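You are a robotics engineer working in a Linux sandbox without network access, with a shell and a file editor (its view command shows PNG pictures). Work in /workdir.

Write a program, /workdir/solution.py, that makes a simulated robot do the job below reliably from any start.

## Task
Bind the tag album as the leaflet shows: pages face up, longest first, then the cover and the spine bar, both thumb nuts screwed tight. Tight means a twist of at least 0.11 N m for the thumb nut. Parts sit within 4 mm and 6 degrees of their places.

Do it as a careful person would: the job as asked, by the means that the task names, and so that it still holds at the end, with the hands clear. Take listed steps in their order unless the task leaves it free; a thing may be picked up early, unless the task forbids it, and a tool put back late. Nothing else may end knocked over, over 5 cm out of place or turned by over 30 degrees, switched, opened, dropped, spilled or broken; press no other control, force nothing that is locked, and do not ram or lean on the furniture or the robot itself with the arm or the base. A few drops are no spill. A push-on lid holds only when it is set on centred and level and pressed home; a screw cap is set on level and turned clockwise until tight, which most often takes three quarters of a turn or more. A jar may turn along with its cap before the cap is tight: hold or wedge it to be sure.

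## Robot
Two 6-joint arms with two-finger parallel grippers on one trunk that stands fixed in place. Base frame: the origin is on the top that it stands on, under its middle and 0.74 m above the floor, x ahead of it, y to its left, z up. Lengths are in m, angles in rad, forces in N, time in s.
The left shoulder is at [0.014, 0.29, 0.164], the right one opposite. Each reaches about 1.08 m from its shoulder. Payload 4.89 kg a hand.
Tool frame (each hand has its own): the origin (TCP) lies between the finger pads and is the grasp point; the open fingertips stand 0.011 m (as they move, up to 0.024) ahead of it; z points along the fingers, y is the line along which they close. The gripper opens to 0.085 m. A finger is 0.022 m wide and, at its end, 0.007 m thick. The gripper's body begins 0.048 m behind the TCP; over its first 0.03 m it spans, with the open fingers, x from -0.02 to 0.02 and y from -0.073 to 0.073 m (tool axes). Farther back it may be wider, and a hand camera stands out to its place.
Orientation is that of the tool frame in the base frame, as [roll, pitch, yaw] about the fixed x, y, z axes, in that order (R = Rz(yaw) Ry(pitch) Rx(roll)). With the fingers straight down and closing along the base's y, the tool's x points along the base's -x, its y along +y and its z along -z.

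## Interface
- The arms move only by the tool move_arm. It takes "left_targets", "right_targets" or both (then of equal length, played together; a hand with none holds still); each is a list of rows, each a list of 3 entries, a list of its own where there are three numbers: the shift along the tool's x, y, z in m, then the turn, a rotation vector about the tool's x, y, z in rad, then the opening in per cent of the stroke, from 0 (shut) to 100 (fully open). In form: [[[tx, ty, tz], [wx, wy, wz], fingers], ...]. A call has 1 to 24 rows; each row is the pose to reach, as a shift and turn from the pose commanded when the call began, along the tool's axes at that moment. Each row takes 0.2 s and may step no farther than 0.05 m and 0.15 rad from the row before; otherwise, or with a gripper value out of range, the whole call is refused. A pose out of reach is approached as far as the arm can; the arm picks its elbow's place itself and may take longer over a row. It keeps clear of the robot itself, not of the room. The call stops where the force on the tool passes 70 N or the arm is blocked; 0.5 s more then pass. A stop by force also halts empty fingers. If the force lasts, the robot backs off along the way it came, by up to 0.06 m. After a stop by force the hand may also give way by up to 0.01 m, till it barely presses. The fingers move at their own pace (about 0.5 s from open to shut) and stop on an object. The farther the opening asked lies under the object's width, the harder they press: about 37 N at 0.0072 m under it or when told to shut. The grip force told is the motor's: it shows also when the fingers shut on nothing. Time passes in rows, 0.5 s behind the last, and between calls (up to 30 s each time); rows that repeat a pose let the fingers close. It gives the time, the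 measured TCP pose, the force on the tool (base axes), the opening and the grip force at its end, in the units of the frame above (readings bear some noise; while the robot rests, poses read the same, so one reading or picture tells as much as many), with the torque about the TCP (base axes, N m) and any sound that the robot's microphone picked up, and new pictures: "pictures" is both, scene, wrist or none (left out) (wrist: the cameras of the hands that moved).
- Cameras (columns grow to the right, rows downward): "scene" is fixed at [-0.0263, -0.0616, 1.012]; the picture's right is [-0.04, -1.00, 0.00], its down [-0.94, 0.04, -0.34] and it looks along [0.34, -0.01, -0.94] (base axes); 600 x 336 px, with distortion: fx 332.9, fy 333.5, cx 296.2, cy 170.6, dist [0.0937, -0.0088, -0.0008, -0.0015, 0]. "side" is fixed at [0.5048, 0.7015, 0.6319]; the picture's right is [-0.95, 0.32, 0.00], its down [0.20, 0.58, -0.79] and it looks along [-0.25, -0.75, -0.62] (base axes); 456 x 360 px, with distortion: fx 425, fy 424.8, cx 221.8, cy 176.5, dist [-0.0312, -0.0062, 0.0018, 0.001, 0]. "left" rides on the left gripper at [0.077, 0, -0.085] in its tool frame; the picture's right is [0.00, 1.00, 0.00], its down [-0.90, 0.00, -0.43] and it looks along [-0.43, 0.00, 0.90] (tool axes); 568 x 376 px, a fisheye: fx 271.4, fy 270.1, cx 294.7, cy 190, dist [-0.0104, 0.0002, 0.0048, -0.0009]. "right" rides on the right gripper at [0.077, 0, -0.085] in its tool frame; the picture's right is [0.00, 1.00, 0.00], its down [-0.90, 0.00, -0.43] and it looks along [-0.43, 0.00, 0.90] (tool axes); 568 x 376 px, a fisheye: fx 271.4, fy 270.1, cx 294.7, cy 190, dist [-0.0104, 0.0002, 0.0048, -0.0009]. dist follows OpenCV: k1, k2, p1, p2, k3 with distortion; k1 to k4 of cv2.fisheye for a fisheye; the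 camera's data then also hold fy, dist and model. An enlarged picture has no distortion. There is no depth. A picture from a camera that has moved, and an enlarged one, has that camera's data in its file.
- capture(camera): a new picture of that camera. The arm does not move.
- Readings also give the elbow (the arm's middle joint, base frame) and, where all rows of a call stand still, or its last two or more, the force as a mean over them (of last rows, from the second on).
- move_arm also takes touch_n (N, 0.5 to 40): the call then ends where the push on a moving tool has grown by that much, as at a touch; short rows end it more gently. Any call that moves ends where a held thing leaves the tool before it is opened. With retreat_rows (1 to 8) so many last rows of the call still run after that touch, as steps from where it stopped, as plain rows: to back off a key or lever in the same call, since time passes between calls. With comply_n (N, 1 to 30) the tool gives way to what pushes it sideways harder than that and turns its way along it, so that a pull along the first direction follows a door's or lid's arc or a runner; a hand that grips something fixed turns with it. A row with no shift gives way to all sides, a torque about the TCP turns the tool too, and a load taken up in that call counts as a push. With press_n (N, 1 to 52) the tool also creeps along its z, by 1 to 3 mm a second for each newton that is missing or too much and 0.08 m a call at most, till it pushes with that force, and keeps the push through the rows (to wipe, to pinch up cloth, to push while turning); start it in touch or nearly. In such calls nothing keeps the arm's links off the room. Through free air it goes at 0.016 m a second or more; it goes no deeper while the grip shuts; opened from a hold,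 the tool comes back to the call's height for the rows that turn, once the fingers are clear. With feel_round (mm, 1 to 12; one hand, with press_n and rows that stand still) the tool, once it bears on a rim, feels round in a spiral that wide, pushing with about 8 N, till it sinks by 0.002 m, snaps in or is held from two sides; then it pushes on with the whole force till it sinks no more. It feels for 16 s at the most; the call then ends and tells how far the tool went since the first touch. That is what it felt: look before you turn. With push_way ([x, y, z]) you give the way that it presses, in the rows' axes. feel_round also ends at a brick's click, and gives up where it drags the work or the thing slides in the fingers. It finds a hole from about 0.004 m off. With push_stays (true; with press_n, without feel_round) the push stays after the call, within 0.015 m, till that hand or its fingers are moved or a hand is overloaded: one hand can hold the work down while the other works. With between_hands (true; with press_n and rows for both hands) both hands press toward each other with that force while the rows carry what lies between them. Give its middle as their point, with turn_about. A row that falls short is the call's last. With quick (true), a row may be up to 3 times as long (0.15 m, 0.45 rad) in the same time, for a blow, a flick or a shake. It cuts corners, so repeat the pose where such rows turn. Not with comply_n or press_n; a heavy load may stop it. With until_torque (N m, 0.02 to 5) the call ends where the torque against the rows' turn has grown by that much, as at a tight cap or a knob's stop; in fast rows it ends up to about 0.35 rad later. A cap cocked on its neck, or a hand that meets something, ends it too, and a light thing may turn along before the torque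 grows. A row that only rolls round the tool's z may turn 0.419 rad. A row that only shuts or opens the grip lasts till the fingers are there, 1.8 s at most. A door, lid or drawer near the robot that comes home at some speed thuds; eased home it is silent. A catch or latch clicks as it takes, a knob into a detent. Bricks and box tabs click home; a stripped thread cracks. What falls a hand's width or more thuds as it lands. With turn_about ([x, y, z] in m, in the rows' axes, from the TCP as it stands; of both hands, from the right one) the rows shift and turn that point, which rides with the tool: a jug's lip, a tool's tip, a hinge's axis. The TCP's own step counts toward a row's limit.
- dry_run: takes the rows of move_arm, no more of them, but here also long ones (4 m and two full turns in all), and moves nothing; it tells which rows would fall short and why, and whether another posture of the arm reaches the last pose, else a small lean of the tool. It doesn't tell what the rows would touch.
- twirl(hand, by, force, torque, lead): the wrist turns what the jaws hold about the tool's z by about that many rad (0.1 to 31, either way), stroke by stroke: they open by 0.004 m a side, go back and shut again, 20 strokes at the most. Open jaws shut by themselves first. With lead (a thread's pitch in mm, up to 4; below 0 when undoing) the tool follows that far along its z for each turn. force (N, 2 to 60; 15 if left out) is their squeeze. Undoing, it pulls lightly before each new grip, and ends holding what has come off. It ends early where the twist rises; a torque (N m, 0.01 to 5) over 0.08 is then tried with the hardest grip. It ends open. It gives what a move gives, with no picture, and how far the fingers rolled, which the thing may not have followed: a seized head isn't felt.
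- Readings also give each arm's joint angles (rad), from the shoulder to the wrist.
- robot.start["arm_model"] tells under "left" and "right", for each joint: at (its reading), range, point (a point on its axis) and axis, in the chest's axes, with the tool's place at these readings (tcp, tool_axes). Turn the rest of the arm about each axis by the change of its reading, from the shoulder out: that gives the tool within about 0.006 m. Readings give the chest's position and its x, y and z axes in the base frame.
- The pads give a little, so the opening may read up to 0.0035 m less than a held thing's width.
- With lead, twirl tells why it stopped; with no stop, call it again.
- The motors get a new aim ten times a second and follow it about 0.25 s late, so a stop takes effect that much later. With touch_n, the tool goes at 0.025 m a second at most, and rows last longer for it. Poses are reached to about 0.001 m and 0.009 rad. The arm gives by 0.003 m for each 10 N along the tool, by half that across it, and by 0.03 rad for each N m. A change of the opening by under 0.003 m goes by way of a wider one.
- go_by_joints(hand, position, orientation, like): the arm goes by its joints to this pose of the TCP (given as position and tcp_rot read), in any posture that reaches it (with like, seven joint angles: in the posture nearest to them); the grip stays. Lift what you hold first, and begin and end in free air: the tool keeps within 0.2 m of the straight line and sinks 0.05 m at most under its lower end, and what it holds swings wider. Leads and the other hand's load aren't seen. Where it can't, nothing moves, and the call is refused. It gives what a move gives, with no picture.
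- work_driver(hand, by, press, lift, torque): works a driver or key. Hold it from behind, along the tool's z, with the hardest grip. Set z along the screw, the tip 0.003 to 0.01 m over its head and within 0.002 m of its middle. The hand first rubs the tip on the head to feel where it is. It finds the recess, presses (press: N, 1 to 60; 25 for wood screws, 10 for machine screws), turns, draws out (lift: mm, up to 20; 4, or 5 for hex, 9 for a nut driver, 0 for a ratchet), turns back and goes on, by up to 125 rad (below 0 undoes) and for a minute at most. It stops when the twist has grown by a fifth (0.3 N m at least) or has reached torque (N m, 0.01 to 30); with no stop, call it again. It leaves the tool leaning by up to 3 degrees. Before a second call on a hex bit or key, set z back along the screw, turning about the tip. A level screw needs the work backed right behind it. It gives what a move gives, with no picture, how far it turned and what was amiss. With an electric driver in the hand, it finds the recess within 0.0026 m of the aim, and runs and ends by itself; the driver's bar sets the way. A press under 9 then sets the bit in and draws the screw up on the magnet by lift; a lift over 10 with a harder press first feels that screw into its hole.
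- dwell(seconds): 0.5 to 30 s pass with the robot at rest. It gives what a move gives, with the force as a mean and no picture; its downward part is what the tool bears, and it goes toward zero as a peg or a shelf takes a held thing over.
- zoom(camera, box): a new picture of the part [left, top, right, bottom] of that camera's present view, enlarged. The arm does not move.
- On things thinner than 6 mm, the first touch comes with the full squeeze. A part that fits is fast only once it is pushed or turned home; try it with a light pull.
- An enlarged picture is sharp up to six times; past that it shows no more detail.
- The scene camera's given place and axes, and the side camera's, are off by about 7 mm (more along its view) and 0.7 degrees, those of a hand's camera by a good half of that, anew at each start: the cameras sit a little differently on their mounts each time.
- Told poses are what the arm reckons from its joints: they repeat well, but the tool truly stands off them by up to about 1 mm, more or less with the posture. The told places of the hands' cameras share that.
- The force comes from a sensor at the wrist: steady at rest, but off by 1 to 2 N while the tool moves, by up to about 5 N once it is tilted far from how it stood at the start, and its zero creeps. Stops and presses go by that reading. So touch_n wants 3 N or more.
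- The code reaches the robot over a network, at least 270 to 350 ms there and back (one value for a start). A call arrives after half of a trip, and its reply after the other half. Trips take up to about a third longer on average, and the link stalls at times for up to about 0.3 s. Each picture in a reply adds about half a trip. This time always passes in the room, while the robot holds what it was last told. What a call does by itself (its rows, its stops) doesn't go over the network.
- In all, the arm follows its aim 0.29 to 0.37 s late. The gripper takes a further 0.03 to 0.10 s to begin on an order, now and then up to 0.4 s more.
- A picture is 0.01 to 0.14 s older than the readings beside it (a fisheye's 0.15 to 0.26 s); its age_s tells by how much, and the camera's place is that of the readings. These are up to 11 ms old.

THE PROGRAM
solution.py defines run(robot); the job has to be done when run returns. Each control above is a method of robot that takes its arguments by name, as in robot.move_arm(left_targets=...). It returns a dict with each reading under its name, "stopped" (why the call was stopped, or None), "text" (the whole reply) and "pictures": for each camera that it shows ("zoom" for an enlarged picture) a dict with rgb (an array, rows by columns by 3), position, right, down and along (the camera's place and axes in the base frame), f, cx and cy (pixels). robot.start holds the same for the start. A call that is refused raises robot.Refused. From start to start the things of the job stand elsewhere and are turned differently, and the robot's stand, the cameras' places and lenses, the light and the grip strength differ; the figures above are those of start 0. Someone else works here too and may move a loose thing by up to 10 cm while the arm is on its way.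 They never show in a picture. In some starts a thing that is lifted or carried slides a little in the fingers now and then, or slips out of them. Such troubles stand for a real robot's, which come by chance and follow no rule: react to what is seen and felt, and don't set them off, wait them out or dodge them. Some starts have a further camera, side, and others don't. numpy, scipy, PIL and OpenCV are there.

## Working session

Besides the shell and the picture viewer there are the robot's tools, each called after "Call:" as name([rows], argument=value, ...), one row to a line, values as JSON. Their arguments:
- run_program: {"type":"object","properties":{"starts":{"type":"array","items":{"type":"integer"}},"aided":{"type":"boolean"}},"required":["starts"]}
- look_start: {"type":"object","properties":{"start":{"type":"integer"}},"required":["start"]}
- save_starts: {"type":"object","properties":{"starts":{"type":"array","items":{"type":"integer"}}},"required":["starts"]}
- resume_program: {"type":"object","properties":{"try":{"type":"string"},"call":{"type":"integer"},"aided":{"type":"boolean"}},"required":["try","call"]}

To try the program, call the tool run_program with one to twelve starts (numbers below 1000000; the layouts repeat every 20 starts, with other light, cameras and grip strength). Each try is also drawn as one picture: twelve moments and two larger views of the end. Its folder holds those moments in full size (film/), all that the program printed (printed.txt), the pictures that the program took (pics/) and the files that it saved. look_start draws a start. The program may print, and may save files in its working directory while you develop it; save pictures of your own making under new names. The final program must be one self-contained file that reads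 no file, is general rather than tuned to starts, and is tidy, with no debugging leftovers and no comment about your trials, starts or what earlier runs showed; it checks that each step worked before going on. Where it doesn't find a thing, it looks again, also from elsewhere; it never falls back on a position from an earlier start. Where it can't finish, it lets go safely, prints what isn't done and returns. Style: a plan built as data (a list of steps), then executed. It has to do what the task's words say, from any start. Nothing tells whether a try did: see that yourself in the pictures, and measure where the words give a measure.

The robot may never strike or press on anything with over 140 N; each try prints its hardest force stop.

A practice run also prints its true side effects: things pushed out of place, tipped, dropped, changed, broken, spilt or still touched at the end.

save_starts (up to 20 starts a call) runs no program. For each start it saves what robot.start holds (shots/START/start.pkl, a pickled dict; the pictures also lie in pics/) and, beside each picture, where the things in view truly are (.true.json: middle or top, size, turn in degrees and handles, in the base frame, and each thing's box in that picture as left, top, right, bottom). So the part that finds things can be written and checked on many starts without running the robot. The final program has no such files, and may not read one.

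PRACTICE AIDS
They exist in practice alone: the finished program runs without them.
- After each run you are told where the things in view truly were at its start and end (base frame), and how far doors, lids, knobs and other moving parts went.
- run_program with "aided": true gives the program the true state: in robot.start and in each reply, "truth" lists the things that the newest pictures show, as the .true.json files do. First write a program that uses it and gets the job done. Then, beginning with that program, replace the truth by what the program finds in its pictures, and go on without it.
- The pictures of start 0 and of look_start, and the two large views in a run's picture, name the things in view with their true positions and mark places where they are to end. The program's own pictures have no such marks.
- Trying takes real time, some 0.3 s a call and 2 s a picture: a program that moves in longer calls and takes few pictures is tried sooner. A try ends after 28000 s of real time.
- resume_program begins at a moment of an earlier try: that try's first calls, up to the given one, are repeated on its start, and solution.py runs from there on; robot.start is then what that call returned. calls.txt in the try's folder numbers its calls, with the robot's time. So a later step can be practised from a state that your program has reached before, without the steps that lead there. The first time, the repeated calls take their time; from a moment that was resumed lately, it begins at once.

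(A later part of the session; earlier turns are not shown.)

```bash
cd /workdir && cat dev/p5_job.py dev/debug.py
```

```text
# ---------------------------------------------------------------- the job

PAGES = 6
PITCH = 0.001
NUT_GRIP = 0.0205           # from the TCP to the middle of a nut in the fingers
TIGHT, SNUG = 0.125, 0.165  # the least twist that is accepted, and the one that is aimed at
NUDGES = [(0, 0), (0, 0), (0.9, 0), (-0.9, 0), (0, 0.9), (0, -0.9)]     # in mm, for a hole that does not take


class Job(Bench):
    """The steps of the plan. Each starts by looking at how things are, so that it can be tried again."""

    def __init__(self, robot):
        super().__init__(robot)
        self.attempt = 0

    def make_room(self):
        for hand in (self.other, self.hand):
            hand.move(Pose(np.array([min(hand.aim.p[0], 0.56), hand.aim.p[1], 0.38]), hand.aim.R))
        self.other.park()
        self.hand.stand_by()

    def calibrate_camera(self):
        for view in self.views_round(np.array([0.34, 0.03, 0.02])):
            plates = labelled_plates(view)
            if plates:
                return self.calibrate(min(plates, key=lambda plate: np.linalg.norm(plate.pose.p - view.tool.p)))
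        raise Trouble("no page is to be found")

    def survey(self):
        """Finds the back, the pages, the cover and the bar, and sorts the pages by their length."""
        views, seen = [], []
        bar = Plate("bar", 0.0197, lip=0.00985)
        for stations in SWEEPS:
            for view in self.sweep(stations):
                views.append(view)
                seen += labelled_plates(view)
                bar.pose = bar.pose or find_plate(bar, view)
            plates = []
            for group in clusters(seen, lambda plate: plate.colour, 0.2):
                plates.append(group[-1])
                plates[-1].length = float(np.median([plate.length for plate in group]))
            pages = sorted((plate for plate in plates if plate.kind == "page"), key=lambda page: -page.length)
            covers = [plate for plate in plates if plate.kind == "cover"]
            self.back = find_back(views)
            if len(pages) == PAGES and len(covers) == 1 and bar.pose and self.back:
                self.plates = pages + covers + [bar]
                for plate in self.plates:
                    plate.home = level(plate.pose.p, plate.pose.heading)
                self.far_limit = max(plate.pose.at(plate.corners())[:, 0].max() for plate in self.plates) + 0.04
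                return self.measure_back()
        raise Trouble("not all parts are to be found")

    def measure_back(self):
        view = self.view_of(self.back.at(BACK_CORNERS), 0.015, self.back.heading)
        close = self.hand.look([self.back.at(POST_HEIGHT * UP)], 0.035)
        match = fit(BACK_EDGES, [view, close], self.back, 2 * MM, FLAT)
        if match.support < 0.5:
            raise Trouble("the back is not where it seemed to be")
        self.back = level(match.pose.p, match.pose.heading)
        self.view_album()

    # pages, cover and bar

    def seat(self, index):
        return self.back @ level((index + 1) * THICKNESS * UP, 0)

    def height_on_posts(self, plate, index):
        """How far over its seat a plate hangs face up on both posts; None if it does not."""
        holes = (self.seat(index).inverse() @ plate.pose).at([[0, y, 0] for y in POSTS])
        gaps = np.abs(holes[:, 0]), np.abs(np.sort(holes[:, 1]) - POSTS)
        right_way = plate.kind == "bar" or plate.pose.R[:, 0] @ self.back.R[:, 0] > 0.8
        below_tips = holes[:, 2].max() + index * THICKNESS < POST_HEIGHT - MM
        if np.max(gaps) < 2 * MM and plate.pose.tilt < 0.5 and right_way and below_tips:
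            return float(holes[:, 2].max())
        return None

    def plate_grasps(self, plate):
        """Ways to take a plate across its width, as (cost, poses)."""
        pitch = np.arcsin(plate.pose.R[2, 0])
        options = []
        for end in (1, -1):
            for share in (1, 0):
                axes = fingers_down(heading_of(end * plate.pose.R[:, 0]), np.clip(share * end * pitch, LEAST_LEAN, MOST_LEAN))
                for shift in (0, 0.015, -0.015, 0.03, -0.03) if plate.kind != "bar" else (0,):
                    section = self.section(plate, shift) @ axes
                    middle = (section.min(axis=0) + section.max(axis=0)) / 2
                    middle[2] = section[:, 2].max() + 0.004 - tip_depth(np.ptp(section[:, 1]))
                    grasp = Pose(axes @ middle, axes)
                    cost = 10 * abs(shift) + (1 - share) * abs(pitch) + self.roll_cost(grasp)
                    if share or abs(pitch) > 0.1:
                        options.append((cost + (end < 0 and plate.kind != "bar"), [grasp.backed_off(0.04), grasp]))
        return options

    @staticmethod
    def section(plate, shift=0.0):
        x = plate.centre[0] + shift
        return plate.pose.at([[x, y, z] for y in (-WIDTH / 2, WIDTH / 2) for z in (0, -THICKNESS)])

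    def pick_plate(self, plate):
        poses = self.choose(self.plate_grasps(plate), WIDTH + 0.01, but=plate, skip=max(self.attempt - 2, 0))
        if not poses:
            self.take_other_hand()
            raise Trouble(f"{plate} was out of reach")
        width = float(np.ptp(self.section(plate) @ poses[-1].R[:, 1]))
        self.hand.opening = width + 0.010
        self.hand.travel(poses[0])
        self.grip(plate, poses[-1], width)
        if plate.kind == "bar" and self.held.R[0, 0] < 0:
            self.held = self.held @ TURNED_ROUND

    def take_other_hand(self):
        self.change_hands()
        if self.hand.camera_error is ORIGIN:
            self.calibrate(self.plates[PAGES])

    def route_to_posts(self, plate):
        """A page is lined up with the album before it passes over it; the rest go straight there."""
        here = (self.back.inverse() @ plate.pose).p
        clear_ahead, clear_behind = here[0] + plate.lip - plate.length > LIP + 0.02, here[0] + plate.lip < LIP - BACK_LENGTH - 0.02
        places = [[here[0], 0, 0]] * bool(clear_ahead or clear_behind) + [[0, 0, 0]]
        return [self.back @ level(place, 0) @ self.held.inverse() for place in places]

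    def thread_plate(self, plate, index):
        """Measures the plate in the fingers, lowers its holes over the posts and lets it go."""
        hand = self.hand
        for nudge in NUDGES:
            guess = hand.pose @ self.held
            pose = find_plate(plate, hand.look(guess.at(plate.corners()), 0.010), guess)
            if not pose:
                raise Trouble(f"{plate} does not show in the fingers")
            if plate.kind == "bar":
                pose = Pose(pose.p, guess.R)
            self.held = hand.pose.inverse() @ pose
            over = self.back @ level(np.r_[np.array(nudge) * MM, POST_HEIGHT + THICKNESS + HOVER], 0) @ self.held.inverse()
            if over.tilt < np.pi - 0.3:
                raise Trouble(f"{plate} sits askew in the fingers")
            hand.move(over, step=0.005, rest=1)
            drop = POST_HEIGHT + HOVER - index * THICKNESS - 0.002
            hand.line(over.shifted(-drop * UP), step=0.004, touch_n=5)
            if over.p[2] - hand.pose.p[2] > HOVER + 0.004:
                self.let_go()
                return hand.rise()
            hand.move(over, rest=1)
        raise Trouble(f"{plate} does not go over the posts")

    def press_down(self, plate, index):
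        """Presses on a plate that is stuck on the posts, with the shut fingers between them."""
        hand = self.hand
        hand.opening = 0.002
        tips = self.seat(index).at([-0.012, 0, 0])
        press = Pose(tips + tip_depth(0) * UP, fingers_down(self.back.heading))
        hand.travel(press.at_height(TRANSIT))
        hand.line(press, step=0.004, touch_n=8)
        hand.rise()

    def stack(self, index):
        plate = self.plates[index]
        for _ in range(4):
            self.locate_plate(plate)
            height = self.height_on_posts(plate, index)
            if height is None:
                self.pick_plate(plate)
                if plate.pose.tilt > np.pi / 2:
                    self.turn_over()
                    continue
                if self.held.tilt < np.pi - 0.2:
                    self.put_back()
                    continue
                self.carry(*self.route_to_posts(plate))
                self.thread_plate(plate, index)
            elif height > 2.5 * MM:
                self.press_down(plate, index)
            plate.pose = find_plate(plate, self.view_album(), self.seat(index)) or plate.pose
            height = self.height_on_posts(plate, index)
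            if height is not None and abs(height) < 2.5 * MM:
                self.stacked = index + 1
                return
        raise Trouble(f"{plate} does not come to lie on its seat")

    def turn_over(self):
        raise Trouble("face down")

    # nuts

    def nut_on(self, post, view):
        """The pose of a nut that sits on this post, or None."""
        guesses = [self.back @ level([0, post, z], 0) for z in np.arange(0.039, 0.046, 0.002)]
        pose = fit_nut([view], guesses, 1.5 * MM)
        return pose if pose and pose.tilt < 0.2 and np.linalg.norm((pose.p - guesses[0].p)[:2]) < 0.003 else None

    def view_post(self, post):
        return self.hand.look([self.back.at([0, post, POST_HEIGHT + 0.002])], 0.02)

    def nut_grasps(self, nut):
        """Ways to take a nut across its sides, the cheaper the more upright it can then be set down."""
        axis = nut.pose.R[:, 2] if nut.pose.tilt > 0.1 else UP
        first = heading_of(axis) if nut.pose.tilt > 0.1 else self.back.heading
        ground = nut.pose.at(nut.bulk)[:, 2].min()
        options = []
        for heading in first + np.arange(24) * np.pi / 12:
            matching = np.clip(-np.arctan2(axis @ way(heading), axis[2]), LEAST_LEAN, MOST_LEAN)
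            for lean in {round(value, 2) for value in (matching, LEAST_LEAN, 0, 0.35, MOST_LEAN)}:
                axes = fingers_down(heading, lean)
                if abs(axes[:, 1] @ axis) > 0.15:
                    continue
                grasp = Pose(nut.pose.p, axes).backed_off(NUT_GRIP)
                lowest = grasp.at([[x, 0, tip_depth(2 * NUT_RADIUS)] for x in (-0.011, 0.011)])[:, 2].min()
                grasp = grasp.shifted(max(ground + 0.0015 - lowest, 0) * UP)
                askew = np.arctan2(axes[:, 0] @ axis, -axes[:, 2] @ axis)
                left_over = abs(askew - np.clip(askew, LEAST_LEAN, MOST_LEAN))
                cost = 3 * left_over + (abs(askew) > 0.1) + 0.5 * abs(lean) + self.roll_cost(grasp)
                options.append((cost, [grasp.backed_off(0.04), grasp]))
        return options

    def pick_nut(self):
        """Finds a nut, checks its pose from the hand's way in as well, and grips it."""
        hand = self.hand
        views = [self.locate_nut()]
        nut = self.nuts[0]
        for _ in range(3):
            poses = self.choose(self.nut_grasps(nut), 0.028, but=nut, skip=max(self.attempt - 2, 0))
            if not poses:
                self.take_other_hand()
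                raise Trouble("the nut was out of reach")
            hand.opening = 0.05
            hand.travel(poses[0])
            views = [views[-1], hand.look([nut.pose.p], 0.018)]
            before, pose = nut.pose, fit_nut(views, [nut.pose], 2 * MM)
            nut.pose = pose or find_nut(views[-1], before.p) or before
            if pose and pose.R[:, 2] @ before.R[:, 2] > 0.99:
                hand.set_fingers(0.028)
                return self.grip(nut, poses[-1].shifted(pose.p - before.p), 2 * NUT_RADIUS)
        raise Trouble("the views of the nut do not agree")

    def stand_nut_up(self):
        """Sets the nut in hand down where a page lay, leaning the hand to get it as upright as may be."""
        nut, axis = self.load, self.held.R[:, 2]
        lean = np.clip(np.arctan2(axis[0], -axis[2]), LEAST_LEAN, MOST_LEAN)
        options = []
        for page in self.plates[:PAGES]:
            spot = page.home.at(page.centre)
            spot[2] = self.back.p[2] + 0.004
            for heading in np.arange(8) * np.pi / 4:
                axes = fingers_down(heading, lean)
                tool = Pose(spot - axes @ self.held.p, axes)
                if all(np.linalg.norm(other.pose.p - spot) > 0.05 for other in self.nuts[1:]):
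                    cost = np.linalg.norm(spot - nut.pose.p) + self.roll_cost(tool)
                    options.append((cost, [tool.at_height(TRANSIT), tool]))
        poses = self.choose(options, 0.028, but=nut)
        if not poses:
            raise Trouble("there is no place to set the nut down")
        self.set_down(poses[-1])

    def thread_nut(self, post):
        """Measures the nut in the fingers, lowers it until the post's tip is in its hole and lets it go."""
        hand = self.hand
        mouth = np.array([0, 0, -NUT_HEIGHT / 2])
        axes = fingers_down(self.back.heading)
        self.carry(Pose(self.back.at([0, post, 0]) - axes @ self.held.at(mouth), axes))
        for nudge in NUDGES:
            guess = hand.pose @ self.held
            view = hand.look([guess.p], 0.016)
            pose = fit_nut([view], [guess.shifted(z * MM * UP) for z in (0, -3, -6)], 2 * MM) or find_nut(view, guess.p)
            if not pose:
                raise Trouble("the nut does not show in the fingers")
            self.held = hand.pose.inverse() @ pose
            if pose.tilt > 0.25:
                raise Trouble("the nut sits askew in the fingers")
            upright = swing(pose.R[:, 2], UP) @ hand.pose.R if pose.tilt > 0.05 else hand.aim.R
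            tip = self.back.at(np.array([0, post, POST_HEIGHT]) + np.r_[nudge, 0] * MM)
            over = Pose(tip + HOVER * UP - upright @ self.held.at(mouth), upright)
            hand.move(over, step=0.005, rest=1)
            touched = hand.line(over.shifted(-(HOVER + 0.007) * UP), step=0.002, touch_n=4)
            if touched and over.p[2] - hand.pose.p[2] > HOVER + 0.002:
                self.let_go()
                return
            hand.move(over, rest=1)
        raise Trouble("the nut does not go onto its post")

    def twist_by_hand(self):
        """Turns the nut on with the hardest grip until it is snug; gives the twist that it took."""
        hand = self.hand
        start, zero, twist = hand.aim, hand.twist(), 0.0
        hand.set_fingers(0)
        for angle in np.arange(0.06, 0.5, 0.04):
            hand.line(start.nudged([0, 0, 0, 0, 0, angle]))
            twist = max(twist, hand.twist() - zero)
            if twist > SNUG:
                break
        hand.set_fingers(0.028)
        return twist

    def tighten(self, post):
        hand = self.hand
        seat = self.seat(self.stacked - 1).p[2] + NUT_HEIGHT / 2
        twisted = False
        for _ in range(7):
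            nut = self.nut_on(post, self.view_post(post))
            if not nut:
                raise Trouble("the nut is not on its post")
            hand.opening = 0.028
            grasp = Pose(nut.p + NUT_GRIP * UP, fingers_down(self.back.heading))
            if hand.pose.p[2] > grasp.p[2] + 0.01:
                hand.travel(grasp.at_height(TRANSIT + 0.005))
                hand.arrived(grasp, hand.line(grasp, step=0.004, touch_n=5))
            hand.move(grasp, rest=1)
            if twisted and nut.p[2] < seat + 1.5 * MM and self.twist_by_hand() > TIGHT:
                return hand.rise(TRANSIT + 0.005)
            to_go = 2 * np.pi * max(nut.p[2] - seat, 0) / PITCH
            twisted = hand.twirl(min(to_go + 8, 22), SNUG - 0.015, PITCH) or to_go < 4
        raise Trouble("the nut does not get tight")

    def fasten(self, post):
        self.capped.discard(post)
        self.view_album()
        if not self.nut_on(post, self.view_post(post)):
            for _ in range(4):
                self.pick_nut()
                if self.held.tilt > np.pi - 0.15:
                    break
                self.stand_nut_up()
            else:
                raise Trouble("the nut does not stand up")
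            self.thread_nut(post)
            if self.nut_on(post, self.view_post(post)):
                self.nuts.pop(0)
        self.capped.add(post)
        self.tighten(post)

    # the end

    def inspect(self):
        """Checks that both nuts are down on the bar."""
        self.view_album()
        for post in POSTS:
            nut = self.nut_on(post, self.view_post(post))
            if not nut or nut.p[2] > self.seat(self.stacked - 1).p[2] + NUT_HEIGHT / 2 + 2 * MM:
                self.fasten(post)

    def withdraw(self):
        self.hand.stand_by()

    def recover(self):
        """Frees the hand: puts down what it holds, notes where a lost part fell, and goes up."""
        hand = self.hand
        try:
            if hand.holding:
                self.stand_nut_up() if isinstance(self.load, Nut) else self.put_back()
        except Trouble as trouble:
            print(f"  could not put the part back: {trouble}")
            if hand.holding:
                hand.line(hand.aim.at_height(0.015), step=0.004, touch_n=3)
        if self.load:
            lost = self.load
            self.let_go()
            lost.pose = lost.pose.at_height(min(lost.pose.p[2], 0.02))
        elif hand.pose.p[2] < TRANSIT:
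            hand.set_fingers(min(hand.width + 0.008, STROKE))
        hand.line(hand.aim.at_height(max(hand.aim.p[2], TRANSIT)))


ATTEMPTS = 8
PLAN = [
    ("make room for the working hand", Job.make_room, ()),
    ("calibrate its camera", Job.calibrate_camera, ()),
    ("find the parts", Job.survey, ()),
    *[(f"put page {index + 1} on the posts", Job.stack, (index,)) for index in range(PAGES)],
    ("put the cover on", Job.stack, (PAGES,)),
    ("put the spine bar on", Job.stack, (PAGES + 1,)),
    ("screw the first nut tight", Job.fasten, (POSTS[0],)),
    ("screw the second nut tight", Job.fasten, (POSTS[1],)),
    ("inspect the album", Job.inspect, ()),
    ("take the hand away", Job.withdraw, ()),
]


def carry_out(job, title, step, arguments):
    """Tries one step until it works; tells whether it did."""
    for job.attempt in range(ATTEMPTS):
        try:
            if job.attempt:
                job.recover()
            step(job, *arguments)
            print(f"done: {title}")
            return True
        except Trouble as trouble:
            print(f"trouble ({title}): {trouble}")
    return False


def run(robot):
    job = Job(robot)
    for number, (title, step, arguments) in enumerate(PLAN):
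        if not carry_out(job, title, step, arguments):
            print("NOT DONE: " + "; ".join(title for title, _, _ in PLAN[number:-1]))
            carry_out(job, *PLAN[-1]) if carry_out(job, "let go", Job.recover, ()) else None
            return


# ======== development only ========
import pickle, traceback, time as _time
np.set_printoptions(precision=4, suppress=True, linewidth=200)
_LOG = []; _R = {}
def _show(P):
    return 'None' if P is None else f"{(P.p*1000).round(1)} hd {np.degrees(P.heading):.1f} tilt {np.degrees(P.tilt):.1f}"
def _say(*a): print(f"   [{_R.get('L',{}).get('clock',0):.0f}s #{_R.get('n',0)}]", *a)
_call = Hand.call
def _c(self, control, **kw):
    _R['L'] = self.readings; _R['n'] = _R.get('n', 0) + 1
    r = _call(self, control, **kw)
    if r.get('stopped'): _say('STOP', control, r['stopped'][:110], self.pose.p, 'w', self.width)
    for l in r['text'].split('\n'):
        if 'sound' in l or 'heard' in l or 'thud' in l: _say('SOUND', l[:150])
    return r
Hand.call = _c
_look = Hand.look
def _l(self, points, margin):
    v = _look(self, points, margin)
    import inspect
    tag = '/'.join(f.function for f in inspect.stack()[1:4][::-1])
    _LOG.append(dict(tag=f"{len(_LOG)} {tag}", pic={k: x for k, x in v.data.items() if k != 'rgb'}, png=cv2.imencode('.png', v.rgb)[1], tool=(v.tool.p, v.tool.R),
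                     truth=self.readings.get('truth'), width=self.width, err=(self.camera_error.p, self.camera_error.R)))
    return v
Hand.look = _l
def _truth(name, near):
    T = [t for t in (_R['L'].get('truth') or []) if t['name'] in name]
    if not T or near is None: return ''
    t = min(T, key=lambda t: np.linalg.norm(np.array(t['centre']) - near))
    return f"err {((near - t['centre'])*1000).round(1)} true yaw {t['yaw']} tilt {t['tilt']}"
_bf = best_fit
def best_fit(*a, **k):
    _R['m'] = _bf(*a, **k); return _R['m']
_fp = find_plate
def find_plate(plate, view, guess=None):
    P = _fp(plate, view, guess)
    _say(f'pic{len(_LOG)-1}', plate, _show(P), f"sup {_R['m'].support:.2f}", _truth(('album page', 'album cover', 'spine bar'), P and P.at(plate.centre))); return P
_fn = fit_nut
def fit_nut(views, guesses, reach):
    P = _fn(views, guesses, reach)
    _say(f'pic{len(_LOG)-1} nut', _show(P), f"sup {_R['m'].support:.2f}", _truth(('thumb nut',), P and P.p)); return P
_ce = camera_error
def camera_error(*a):
    e, m = _ce(*a); _say('calib', len(a[0]), (e.p*1000).round(2), np.degrees(rotvec(e.R)).round(2), f'misfit {m*1000:.2f}'); return e, m
def _wrap(cls, name, after=None):
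    f = getattr(cls, name)
    def g(self, *a, **k):
        r = f(self, *a, **k)
        _say(name, after(self, r) if after else ''); return r
    setattr(cls, name, g)
_wrap(Bench, 'view_album', lambda s, r: f"back {_show(s.back)} sup {_R['m'].support:.2f}")
_wrap(Bench, 'grip', lambda s, r: f"tcp {_show(s.hand.pose)} w {s.hand.width} F {s.hand.reading('gripper_force')} held {_show(s.held)}")
_wrap(Bench, 'let_go', lambda s, r: f"tcp {_show(s.hand.pose)} held {_show(s.held)}")
_wrap(Bench, 'carry', lambda s, r: f"tcp {_show(s.hand.pose)}")
_wrap(Job, 'measure_back', lambda s, r: str([(str(p), p.colour is not None and p.colour.round(2).tolist()) for p in s.plates]) + f' far {s.far_limit:.3f}')
_wrap(Hand, 'twist', lambda s, r: f'{r:.3f} w {s.width} F {s.reading("gripper_force")}')
_wrap(Hand, 'twirl', lambda s, r: f"{r} rolled {s.readings.get('fingers rolled')} strokes {s.readings.get('strokes')} tcp {_show(s.pose)}")
_ch = Bench.choose
def _choose(self, options, *a, **k):
    n = [0]; f = Hand.reaches
    def g(h, *p): n[0] += 1; return f(h, *p)
    Hand.reaches = g
    try: r = _ch(self, options, *a, **k)
    finally: Hand.reaches = f
    _R['n'] += n[0]
    if n[0] != 1 or not r: _say('choose: tried', n[0], r and _show(r[-1]))
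    return r
Bench.choose = _choose
_run = run
def run(robot):
    try: _run(robot)
    except Exception: print(traceback.format_exc())
    finally: pickle.dump(_LOG, open('log.pkl', 'wb'))
```

Call:
run_program(starts=[1,6,10], aided=true)

```text
start 1: the program ran to its end; ended at 1561 s after 880 calls; force stops 0; side effects: none; picture: runs/012_start1/film.png
truly, at the start (base frame, m): album page middle [0.255, -0.12, 0.019], turned -90.0 degrees; album page middle [0.355, 0.31, 0.019], turned -90.0 degrees; album page middle [0.455, -0.12, 0.019], turned -90.0 degrees; album page middle [0.255, 0.31, 0.019], turned -90.0 degrees; album page middle [0.355, -0.12, 0.019], turned -90.0 degrees; album page middle [0.455, 0.31, 0.019], turned -90.0 degrees; album cover middle [0.44, 0.095, 0.019], turned -90.0 degrees; spine bar middle [0.245, 0.145, 0.019], turned 0.0 degrees; thumb nut middle [0.134, -0.035, 0.007], turned 129.0 degrees; thumb nut middle [0.161, -0.108, 0.007], turned -83.0 degrees; tag album leaflet middle [0.62, 0.095, 0.133], turned -90.0 degrees; green paper pad middle [0.635, -0.25, 0.008], turned -90.0 degrees; orange paper pad middle [0.635, -0.42, 0.013], turned -89.0 degrees; white paper pad middle [0.635, 0.44, 0.015], turned -91.0 degrees; tag album board middle [0.355, 0.095, 0.009], turned -90.0 degrees; album back middle [0.325, 0.095, 0.031], turned -90.0 degrees
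truly, at the end (base frame, m): album page middle [0.324, 0.1, 0.016], turned -90.0 degrees; album page middle [0.323, 0.105, 0.02], turned -90.0 degrees; album page middle [0.323, 0.109, 0.024], turned -90.0 degrees; album page middle [0.323, 0.115, 0.028], turned -90.0 degrees; album page middle [0.323, 0.12, 0.032], turned -90.0 degrees; album page middle [0.324, 0.125, 0.036], turned -90.0 degrees; album cover middle [0.324, 0.13, 0.04], turned -90.0 degrees; spine bar middle [0.324, 0.168, 0.044], turned -90.0 degrees; thumb nut middle [0.342, 0.168, 0.053], turned 33.0 degrees; thumb nut middle [0.161, -0.108, 0.007], turned -83.0 degrees; green paper pad middle [0.635, -0.25, 0.008], turned -90.0 degrees; album back middle [0.324, 0.095, 0.031], turned -90.0 degrees; tag album board middle [0.354, 0.095, 0.009], turned -90.0 degrees; tag album leaflet middle [0.62, 0.095, 0.133], turned -90.0 degrees
[1308s #723] twist 0.113 w 0.018 F 26.1
   [1313s #727] twist 0.113 w 0.018 F 25.5
   [1318s #731] twist 0.110 w 0.018 F 25.4
   [1323s #735] twist 0.097 w 0.018 F 26.0
   [1328s #739] twist 0.080 w 0.018 F 25.7
   [1334s #743] twist 0.090 w 0.0176 F 25.5
   [1339s #747] twist 0.093 w 0.0176 F 26.3
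   [1344s #751] twist 0.087 w 0.018 F 25.6
   [1349s #755] twist 0.083 w 0.018 F 26.0
   [1354s #759] twist 0.070 w 0.0176 F 25.7
   [1375s #761] STOP twirl the twist at the wrist rose to the torque asked for [0.3416 0.1676 0.0738] w 0.0275
   [1375s #761] twirl True rolled 0.017 strokes 2 tcp [341.6 167.6  73.8] hd -124.4 tilt 179.4
   [1375s #762] pic103 nut [341.4 168.2  52.7] hd 89.8 tilt 1.4 sup 0.81 err [-0.6  0.2 -0.3] true yaw 37.0 tilt 0
   [1385s #766] twist 0.020 w 0.0275 F 0.0
   [1392s #771] twist 0.120 w 0.018 F 26.4
   [1397s #775] twist 0.127 w 0.018 F 25.7
   [1402s #779] twist 0.133 w 0.018 F 25.5
   [1407s #783] twist 0.127 w 0.018 F 25.7
   [1412s #787] twist 0.117 w 0.018 F 25.9
   [1418s #791] twist 0.107 w 0.018 F 25.6
   [1423s #795] twist 0.107 w 0.0176 F 26.0
   [1428s #799] twist 0.117 w 0.0176 F 25.9
   [1433s #803] twist 0.097 w 0.0176 F 25.8
   [1438s #807] twist 0.097 w 0.018 F 25.8
   [1444s #811] twist 0.100 w 0.018 F 26.0
   [1465s #813] STOP twirl the twist at the wrist rose to the torque asked for [0.3419 0.1688 0.074 ] w 0.0275
   [1465s #813] twirl True rolled 0.017 strokes 2 tcp [341.9 168.8  74. ] hd -126.0 tilt 179.8
   [1465s #814] pic104 nut [340.7 168.2  53. ] hd 89.8 tilt 1.2 sup 0.81 err [-1.3  0.2 -0. ] true yaw 35.0 tilt 0
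   [1474s #818] twist 0.053 w 0.0275 F 0.0
   [1481s #823] twist 0.153 w 0.018 F 26.0
   [1486s #827] twist 0.137 w 0.018 F 26.0
   [1492s #831] twist 0.130 w 0.018 F 25.7
   [1497s #835] twist 0.120 w 0.018 F 25.1
   [1502s #839] twist 0.127 w 0.018 F 26.1
   [1507s #843] twist 0.140 w 0.018 F 26.1
   [1512s #847] twist 0.130 w 0.018 F 25.7
   [1517s #851] twist 0.110 w 0.0176 F 26.1
   [1522s #855] twist 0.103 w 0.0176 F 26.3
   [1528s #859] twist 0.113 w 0.018 F 26.3
   [1533s #863] twist 0.127 w 0.018 F 25.8
   [1554s #865] STOP twirl the twist at the wrist rose to the torque asked for [0.3417 0.1685 0.0739] w 0.0275
   [1554s #865] twirl True rolled 0.157 strokes 2 tcp [341.7 168.5  73.9] hd -128.0 tilt 179.8
trouble (screw the first nut tight): the nut does not get tight
NOT DONE: screw the first nut tight; screw the second nut tight; inspect the album
done: let go
done: take the hand away

start 6: the program ran to its end; ended at 2721 s after 1785 calls; force stops 0; side effects: none; picture: runs/012_start6/film.png
truly, at the start (base frame, m): album page middle [0.255, -0.12, 0.019], turned -90.0 degrees; album page middle [0.355, 0.31, 0.019], turned -90.0 degrees; album page middle [0.455, -0.12, 0.019], turned -90.0 degrees; album page middle [0.255, 0.31, 0.019], turned -90.0 degrees; album page middle [0.355, -0.12, 0.019], turned -90.0 degrees; album page middle [0.455, 0.31, 0.019], turned -90.0 degrees; album cover middle [0.44, 0.095, 0.019], turned -90.0 degrees; spine bar middle [0.245, 0.145, 0.019], turned 0.0 degrees; thumb nut middle [0.156, 0.169, 0.007], turned -85.0 degrees; thumb nut middle [0.185, -0.011, 0.01], turned -40.0 degrees; green paper pad middle [0.635, -0.25, 0.008], turned -90.0 degrees; tag album leaflet middle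 [0.62, 0.095, 0.133], turned -90.0 degrees; orange paper pad middle [0.635, -0.42, 0.013], turned -89.0 degrees; tag album board middle [0.355, 0.095, 0.009], turned -90.0 degrees; white paper pad middle [0.635, 0.44, 0.015], turned -91.0 degrees; album back middle [0.325, 0.095, 0.031], turned -90.0 degrees
truly, at the end (base frame, m): album page middle [0.327, 0.1, 0.016], turned -90.0 degrees; album page middle [0.326, 0.105, 0.02], turned -90.0 degrees; album page middle [0.327, 0.11, 0.024], turned -90.0 degrees; album page middle [0.326, 0.115, 0.028], turned -90.0 degrees; album page middle [0.326, 0.12, 0.032], turned -90.0 degrees; album page middle [0.326, 0.125, 0.036], turned -90.0 degrees; album cover middle [0.326, 0.13, 0.04], turned -90.0 degrees; spine bar middle [0.327, 0.168, 0.044], turned -90.0 degrees; thumb nut middle [0.308, 0.168, 0.053], turned -135.0 degrees; thumb nut middle [0.344, 0.168, 0.053], turned 146.0 degrees; green paper pad middle [0.635, -0.25, 0.008], turned -90.0 degrees; album back middle [0.326, 0.095, 0.031], turned -90.0 degrees; tag album board middle [0.355, 0.095, 0.009], turned -90.0 degrees; tag album leaflet middle [0.62, 0.095, 0.133], turned -90.0 degrees
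58 
   [2601s #1588] pic429 nut [307.7 166.   51.3] hd 0.0 tilt 1.2 sup 0.76 err [-0.3 -2.  -1.7] true yaw -135.0 tilt 0
   [2605s #1592] pic431 nut None sup 0.54 
   [2609s #1596] pic433 nut None sup 0.61 
   [2609s #1597] pic434 nut None sup 0.50 
   [2609s #1598] pic435 nut None sup 0.59 
trouble (screw the second nut tight): no loose nut is to be found
   [2614s #1601] view_album back [325.4 166.9  12.9] hd 89.9 tilt 0.0 sup 0.20
   [2614s #1602] pic437 nut None sup 0.93 
   [2632s #1614] pic443 nut None sup 0.60 
   [2632s #1615] pic444 nut None sup 0.59 
   [2632s #1616] pic445 nut None sup 0.53 
   [2639s #1623] pic448 nut None sup 0.47 
   [2643s #1627] pic450 nut None sup 0.53 
   [2643s #1628] pic451 nut None sup 0.60 
   [2643s #1629] pic452 nut None sup 0.54 
   [2647s #1633] pic454 nut None sup 0.57 
   [2647s #1634] pic455 nut None sup 0.62 
   [2647s #1635] pic456 nut None sup 0.58 
   [2652s #1639] pic458 nut None sup 0.68 
   [2652s #1640] pic459 nut [343.8 163.2  47.8] hd 0.1 tilt 13.5 sup 0.69 err [-0.2 -4.8 -5.2] true yaw 146.0 tilt 0
   [2652s #1641] pic460 nut None sup 0.57 
   [2657s #1645] pic462 nut None sup 0.54 
   [2657s #1646] pic463 nut [308.3 164.6  49. ] hd 0.9 tilt 10.1 sup 0.82 err [ 0.3 -3.4 -4. ] true yaw -135.0 tilt 0
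   [2657s #1647] pic464 nut None sup 0.55 
   [2662s #1651] pic466 nut None sup 0.62 
   [2662s #1652] pic467 nut [344.1 164.9  49.1] hd -2.1 tilt 10.5 sup 0.83 err [ 0.1 -3.1 -3.9] true yaw 146.0 tilt 0
   [2662s #1653] pic468 nut [305.8 164.9  48.1] hd -0.6 tilt 11.8 sup 0.71 err [-2.2 -3.1 -4.9] true yaw -135.0 tilt 0
   [2692s #1671] pic477 nut None sup 0.59 
   [2692s #1672] pic478 nut None sup 0.58 
   [2696s #1676] pic480 nut None sup 0.62 
   [2699s #1680] pic482 nut None sup 0.59 
   [2699s #1681] pic483 nut None sup 0.56 
   [2699s #1682] pic484 nut None sup 0.59 
   [2704s #1686] pic486 nut None sup 0.54 
   [2704s #1687] pic487 nut [307.9 164.3  48.7] hd -0.0 tilt 11.4 sup 0.79 err [-0.1 -3.7 -4.3] true yaw -135.0 tilt 0
   [2704s #1688] pic488 nut None sup 0.59 
   [2709s #1692] pic490 nut [343.6 163.9  48.5] hd -0.1 tilt 13.3 sup 0.76 err [-0.4 -4.1 -4.5] true yaw 146.0 tilt 0
   [2712s #1696] pic492 nut None sup 0.56 
   [2712s #1697] pic493 nut [307.3 166.3  51.5] hd -0.0 tilt 1.1 sup 0.70 err [-0.7 -1.7 -1.5] true yaw -135.0 tilt 0
trouble (screw the second nut tight): no loose nut is to be found
NOT DONE: screw the second nut tight; inspect the album
done: let go
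done: take the hand away

start 10: the program ran to its end; ended at 1088 s after 1005 calls; force stops 0; side effects: none; picture: runs/012_start10/film.png
truly, at the start (base frame, m): album page middle [0.255, -0.12, 0.019], turned -90.0 degrees; album page middle [0.355, 0.31, 0.019], turned -90.0 degrees; album page middle [0.455, -0.12, 0.019], turned -90.0 degrees; album page middle [0.255, 0.31, 0.019], turned -90.0 degrees; album page middle [0.355, -0.12, 0.019], turned -90.0 degrees; album page middle [0.455, 0.31, 0.019], turned -90.0 degrees; album cover middle [0.44, 0.095, 0.019], turned -90.0 degrees; spine bar middle [0.245, 0.145, 0.019], turned 0.0 degrees; thumb nut middle [0.444, 0.225, 0.015], turned -48.0 degrees; thumb nut middle [0.182, 0.174, 0.009], turned -95.0 degrees; green paper pad middle [0.635, -0.25, 0.008], turned -90.0 degrees; tag album leaflet middle [0.62, 0.095, 0.133], turned -90.0 degrees; orange paper pad middle [0.635, -0.42, 0.013], turned -89.0 degrees; tag album board middle [0.355, 0.095, 0.009], turned -90.0 degrees; album back middle [0.325, 0.095, 0.031], turned -90.0 degrees; white paper pad middle [0.635, 0.44, 0.015], turned -91.0 degrees
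truly, at the end (base frame, m): album page middle [0.325, 0.1, 0.016], turned -90.0 degrees; album page middle [0.325, 0.105, 0.02], turned -90.0 degrees; album page middle [0.326, 0.111, 0.024], turned -90.0 degrees; album page middle [0.326, 0.116, 0.028], turned -90.0 degrees; album page middle [0.326, 0.121, 0.032], turned -90.0 degrees; album page middle [0.325, 0.126, 0.036], turned -90.0 degrees; album cover middle [0.325, 0.131, 0.04], turned -90.0 degrees; spine bar middle [0.325, 0.169, 0.044], turned -90.0 degrees; thumb nut middle [0.389, 0.225, 0.017], turned 133.0 degrees; thumb nut middle [0.254, 0.311, 0.015], turned 0.0 degrees; album back middle [0.326, 0.096, 0.031], turned -90.0 degrees; tag album board middle [0.355, 0.095, 0.009], turned -90.0 degrees; tag album leaflet middle [0.62, 0.095, 0.133], turned -90.0 degrees
118.4 tilt 159.1
   [988s #884] pic138 nut [255.1 310.8  14.8] hd 0.0 tilt 0.2 sup 0.82 err [ 1.1 -0.2 -0.2] true yaw 1.0 tilt 0
   [988s #902] choose: tried 18 [258.6 304.7  35.7] hd 120.1 tilt 159.9
   [999s #905] pic139 nut [255.  311.1  15.4] hd 0.0 tilt 2.7 sup 0.77 err [1.  0.1 0.4] true yaw 1.0 tilt 0
   [1007s #909] grip tcp [258.6 305.2  36.2] hd 120.3 tilt 159.7 w 0.018 F 24.4 held [-0.7 -0.1 21.9] hd 118.3 tilt 157.0
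   [1011s #912] carry tcp [254.5 303.5  59.9] hd 90.3 tilt 157.2
   [1014s #913] STOP move_arm stopped in row 8 (left hand): the force on the tool changed by as much as was asked; the commanded pose now li [0.2541 0.3039 0.0359] w 0.018
   [1015s #914] let_go tcp [254.1 303.9  35.9] hd 89.9 tilt 157.2 held [-0.7 -0.1 21.9] hd 118.3 tilt 157.0
   [1020s #920] pic141 nut [254.5 312.   14.8] hd 0.0 tilt 0.2 sup 0.82 err [ 0.5 -0.  -0.2] true yaw -29.0 tilt 0
   [1020s #938] choose: tried 18 [258.  305.9  35.6] hd 120.1 tilt 159.9
   [1031s #941] pic142 nut [254.6 312.2  15.3] hd 0.0 tilt 0.8 sup 0.83 err [0.6 0.2 0.3] true yaw -29.0 tilt 0
   [1040s #945] grip tcp [258.3 306.1  36.4] hd 120.3 tilt 160.0 w 0.018 F 25.1 held [-0.5 -0.1 22.2] hd 118.7 tilt 159.2
   [1043s #948] carry tcp [259.9 305.7  60.1] hd 134.9 tilt 159.2
   [1046s #949] STOP move_arm stopped in row 8 (left hand): the force on the tool changed by as much as was asked; the commanded pose now li [0.2592 0.3061 0.0359] w 0.018
   [1047s #950] let_go tcp [259.2 306.1  35.9] hd 134.9 tilt 159.2 held [-0.5 -0.1 22.2] hd 118.7 tilt 159.2
   [1054s #956] pic144 nut [254.5 311.   14.8] hd 0.0 tilt 0.4 sup 0.84 err [ 0.5  0.  -0.2] true yaw -15.0 tilt 0
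   [1054s #974] choose: tried 18 [258.  305.   35.6] hd 120.1 tilt 159.9
   [1065s #977] pic145 nut [254.5 311.3  15.2] hd -0.0 tilt 0.9 sup 0.85 err [0.5 0.3 0.2] true yaw -15.0 tilt 0
   [1073s #981] grip tcp [258.2 304.9  36.3] hd 120.4 tilt 159.8 w 0.018 F 24.9 held [-0.4  0.1 22.3] hd 118.8 tilt 158.9
   [1076s #984] carry tcp [259.1 305.3  60.1] hd 134.9 tilt 158.9
   [1079s #985] STOP move_arm stopped in row 8 (left hand): the force on the tool changed by as much as was asked; the commanded pose now li [0.2594 0.3056 0.0361] w 0.018
   [1081s #986] let_go tcp [259.3 305.6  36.1] hd 134.9 tilt 158.9 held [-0.4  0.1 22.3] hd 118.8 tilt 158.9
trouble (screw the first nut tight): the nut does not stand up
NOT DONE: screw the first nut tight; screw the second nut tight; inspect the album
done: let go
done: take the hand away
```

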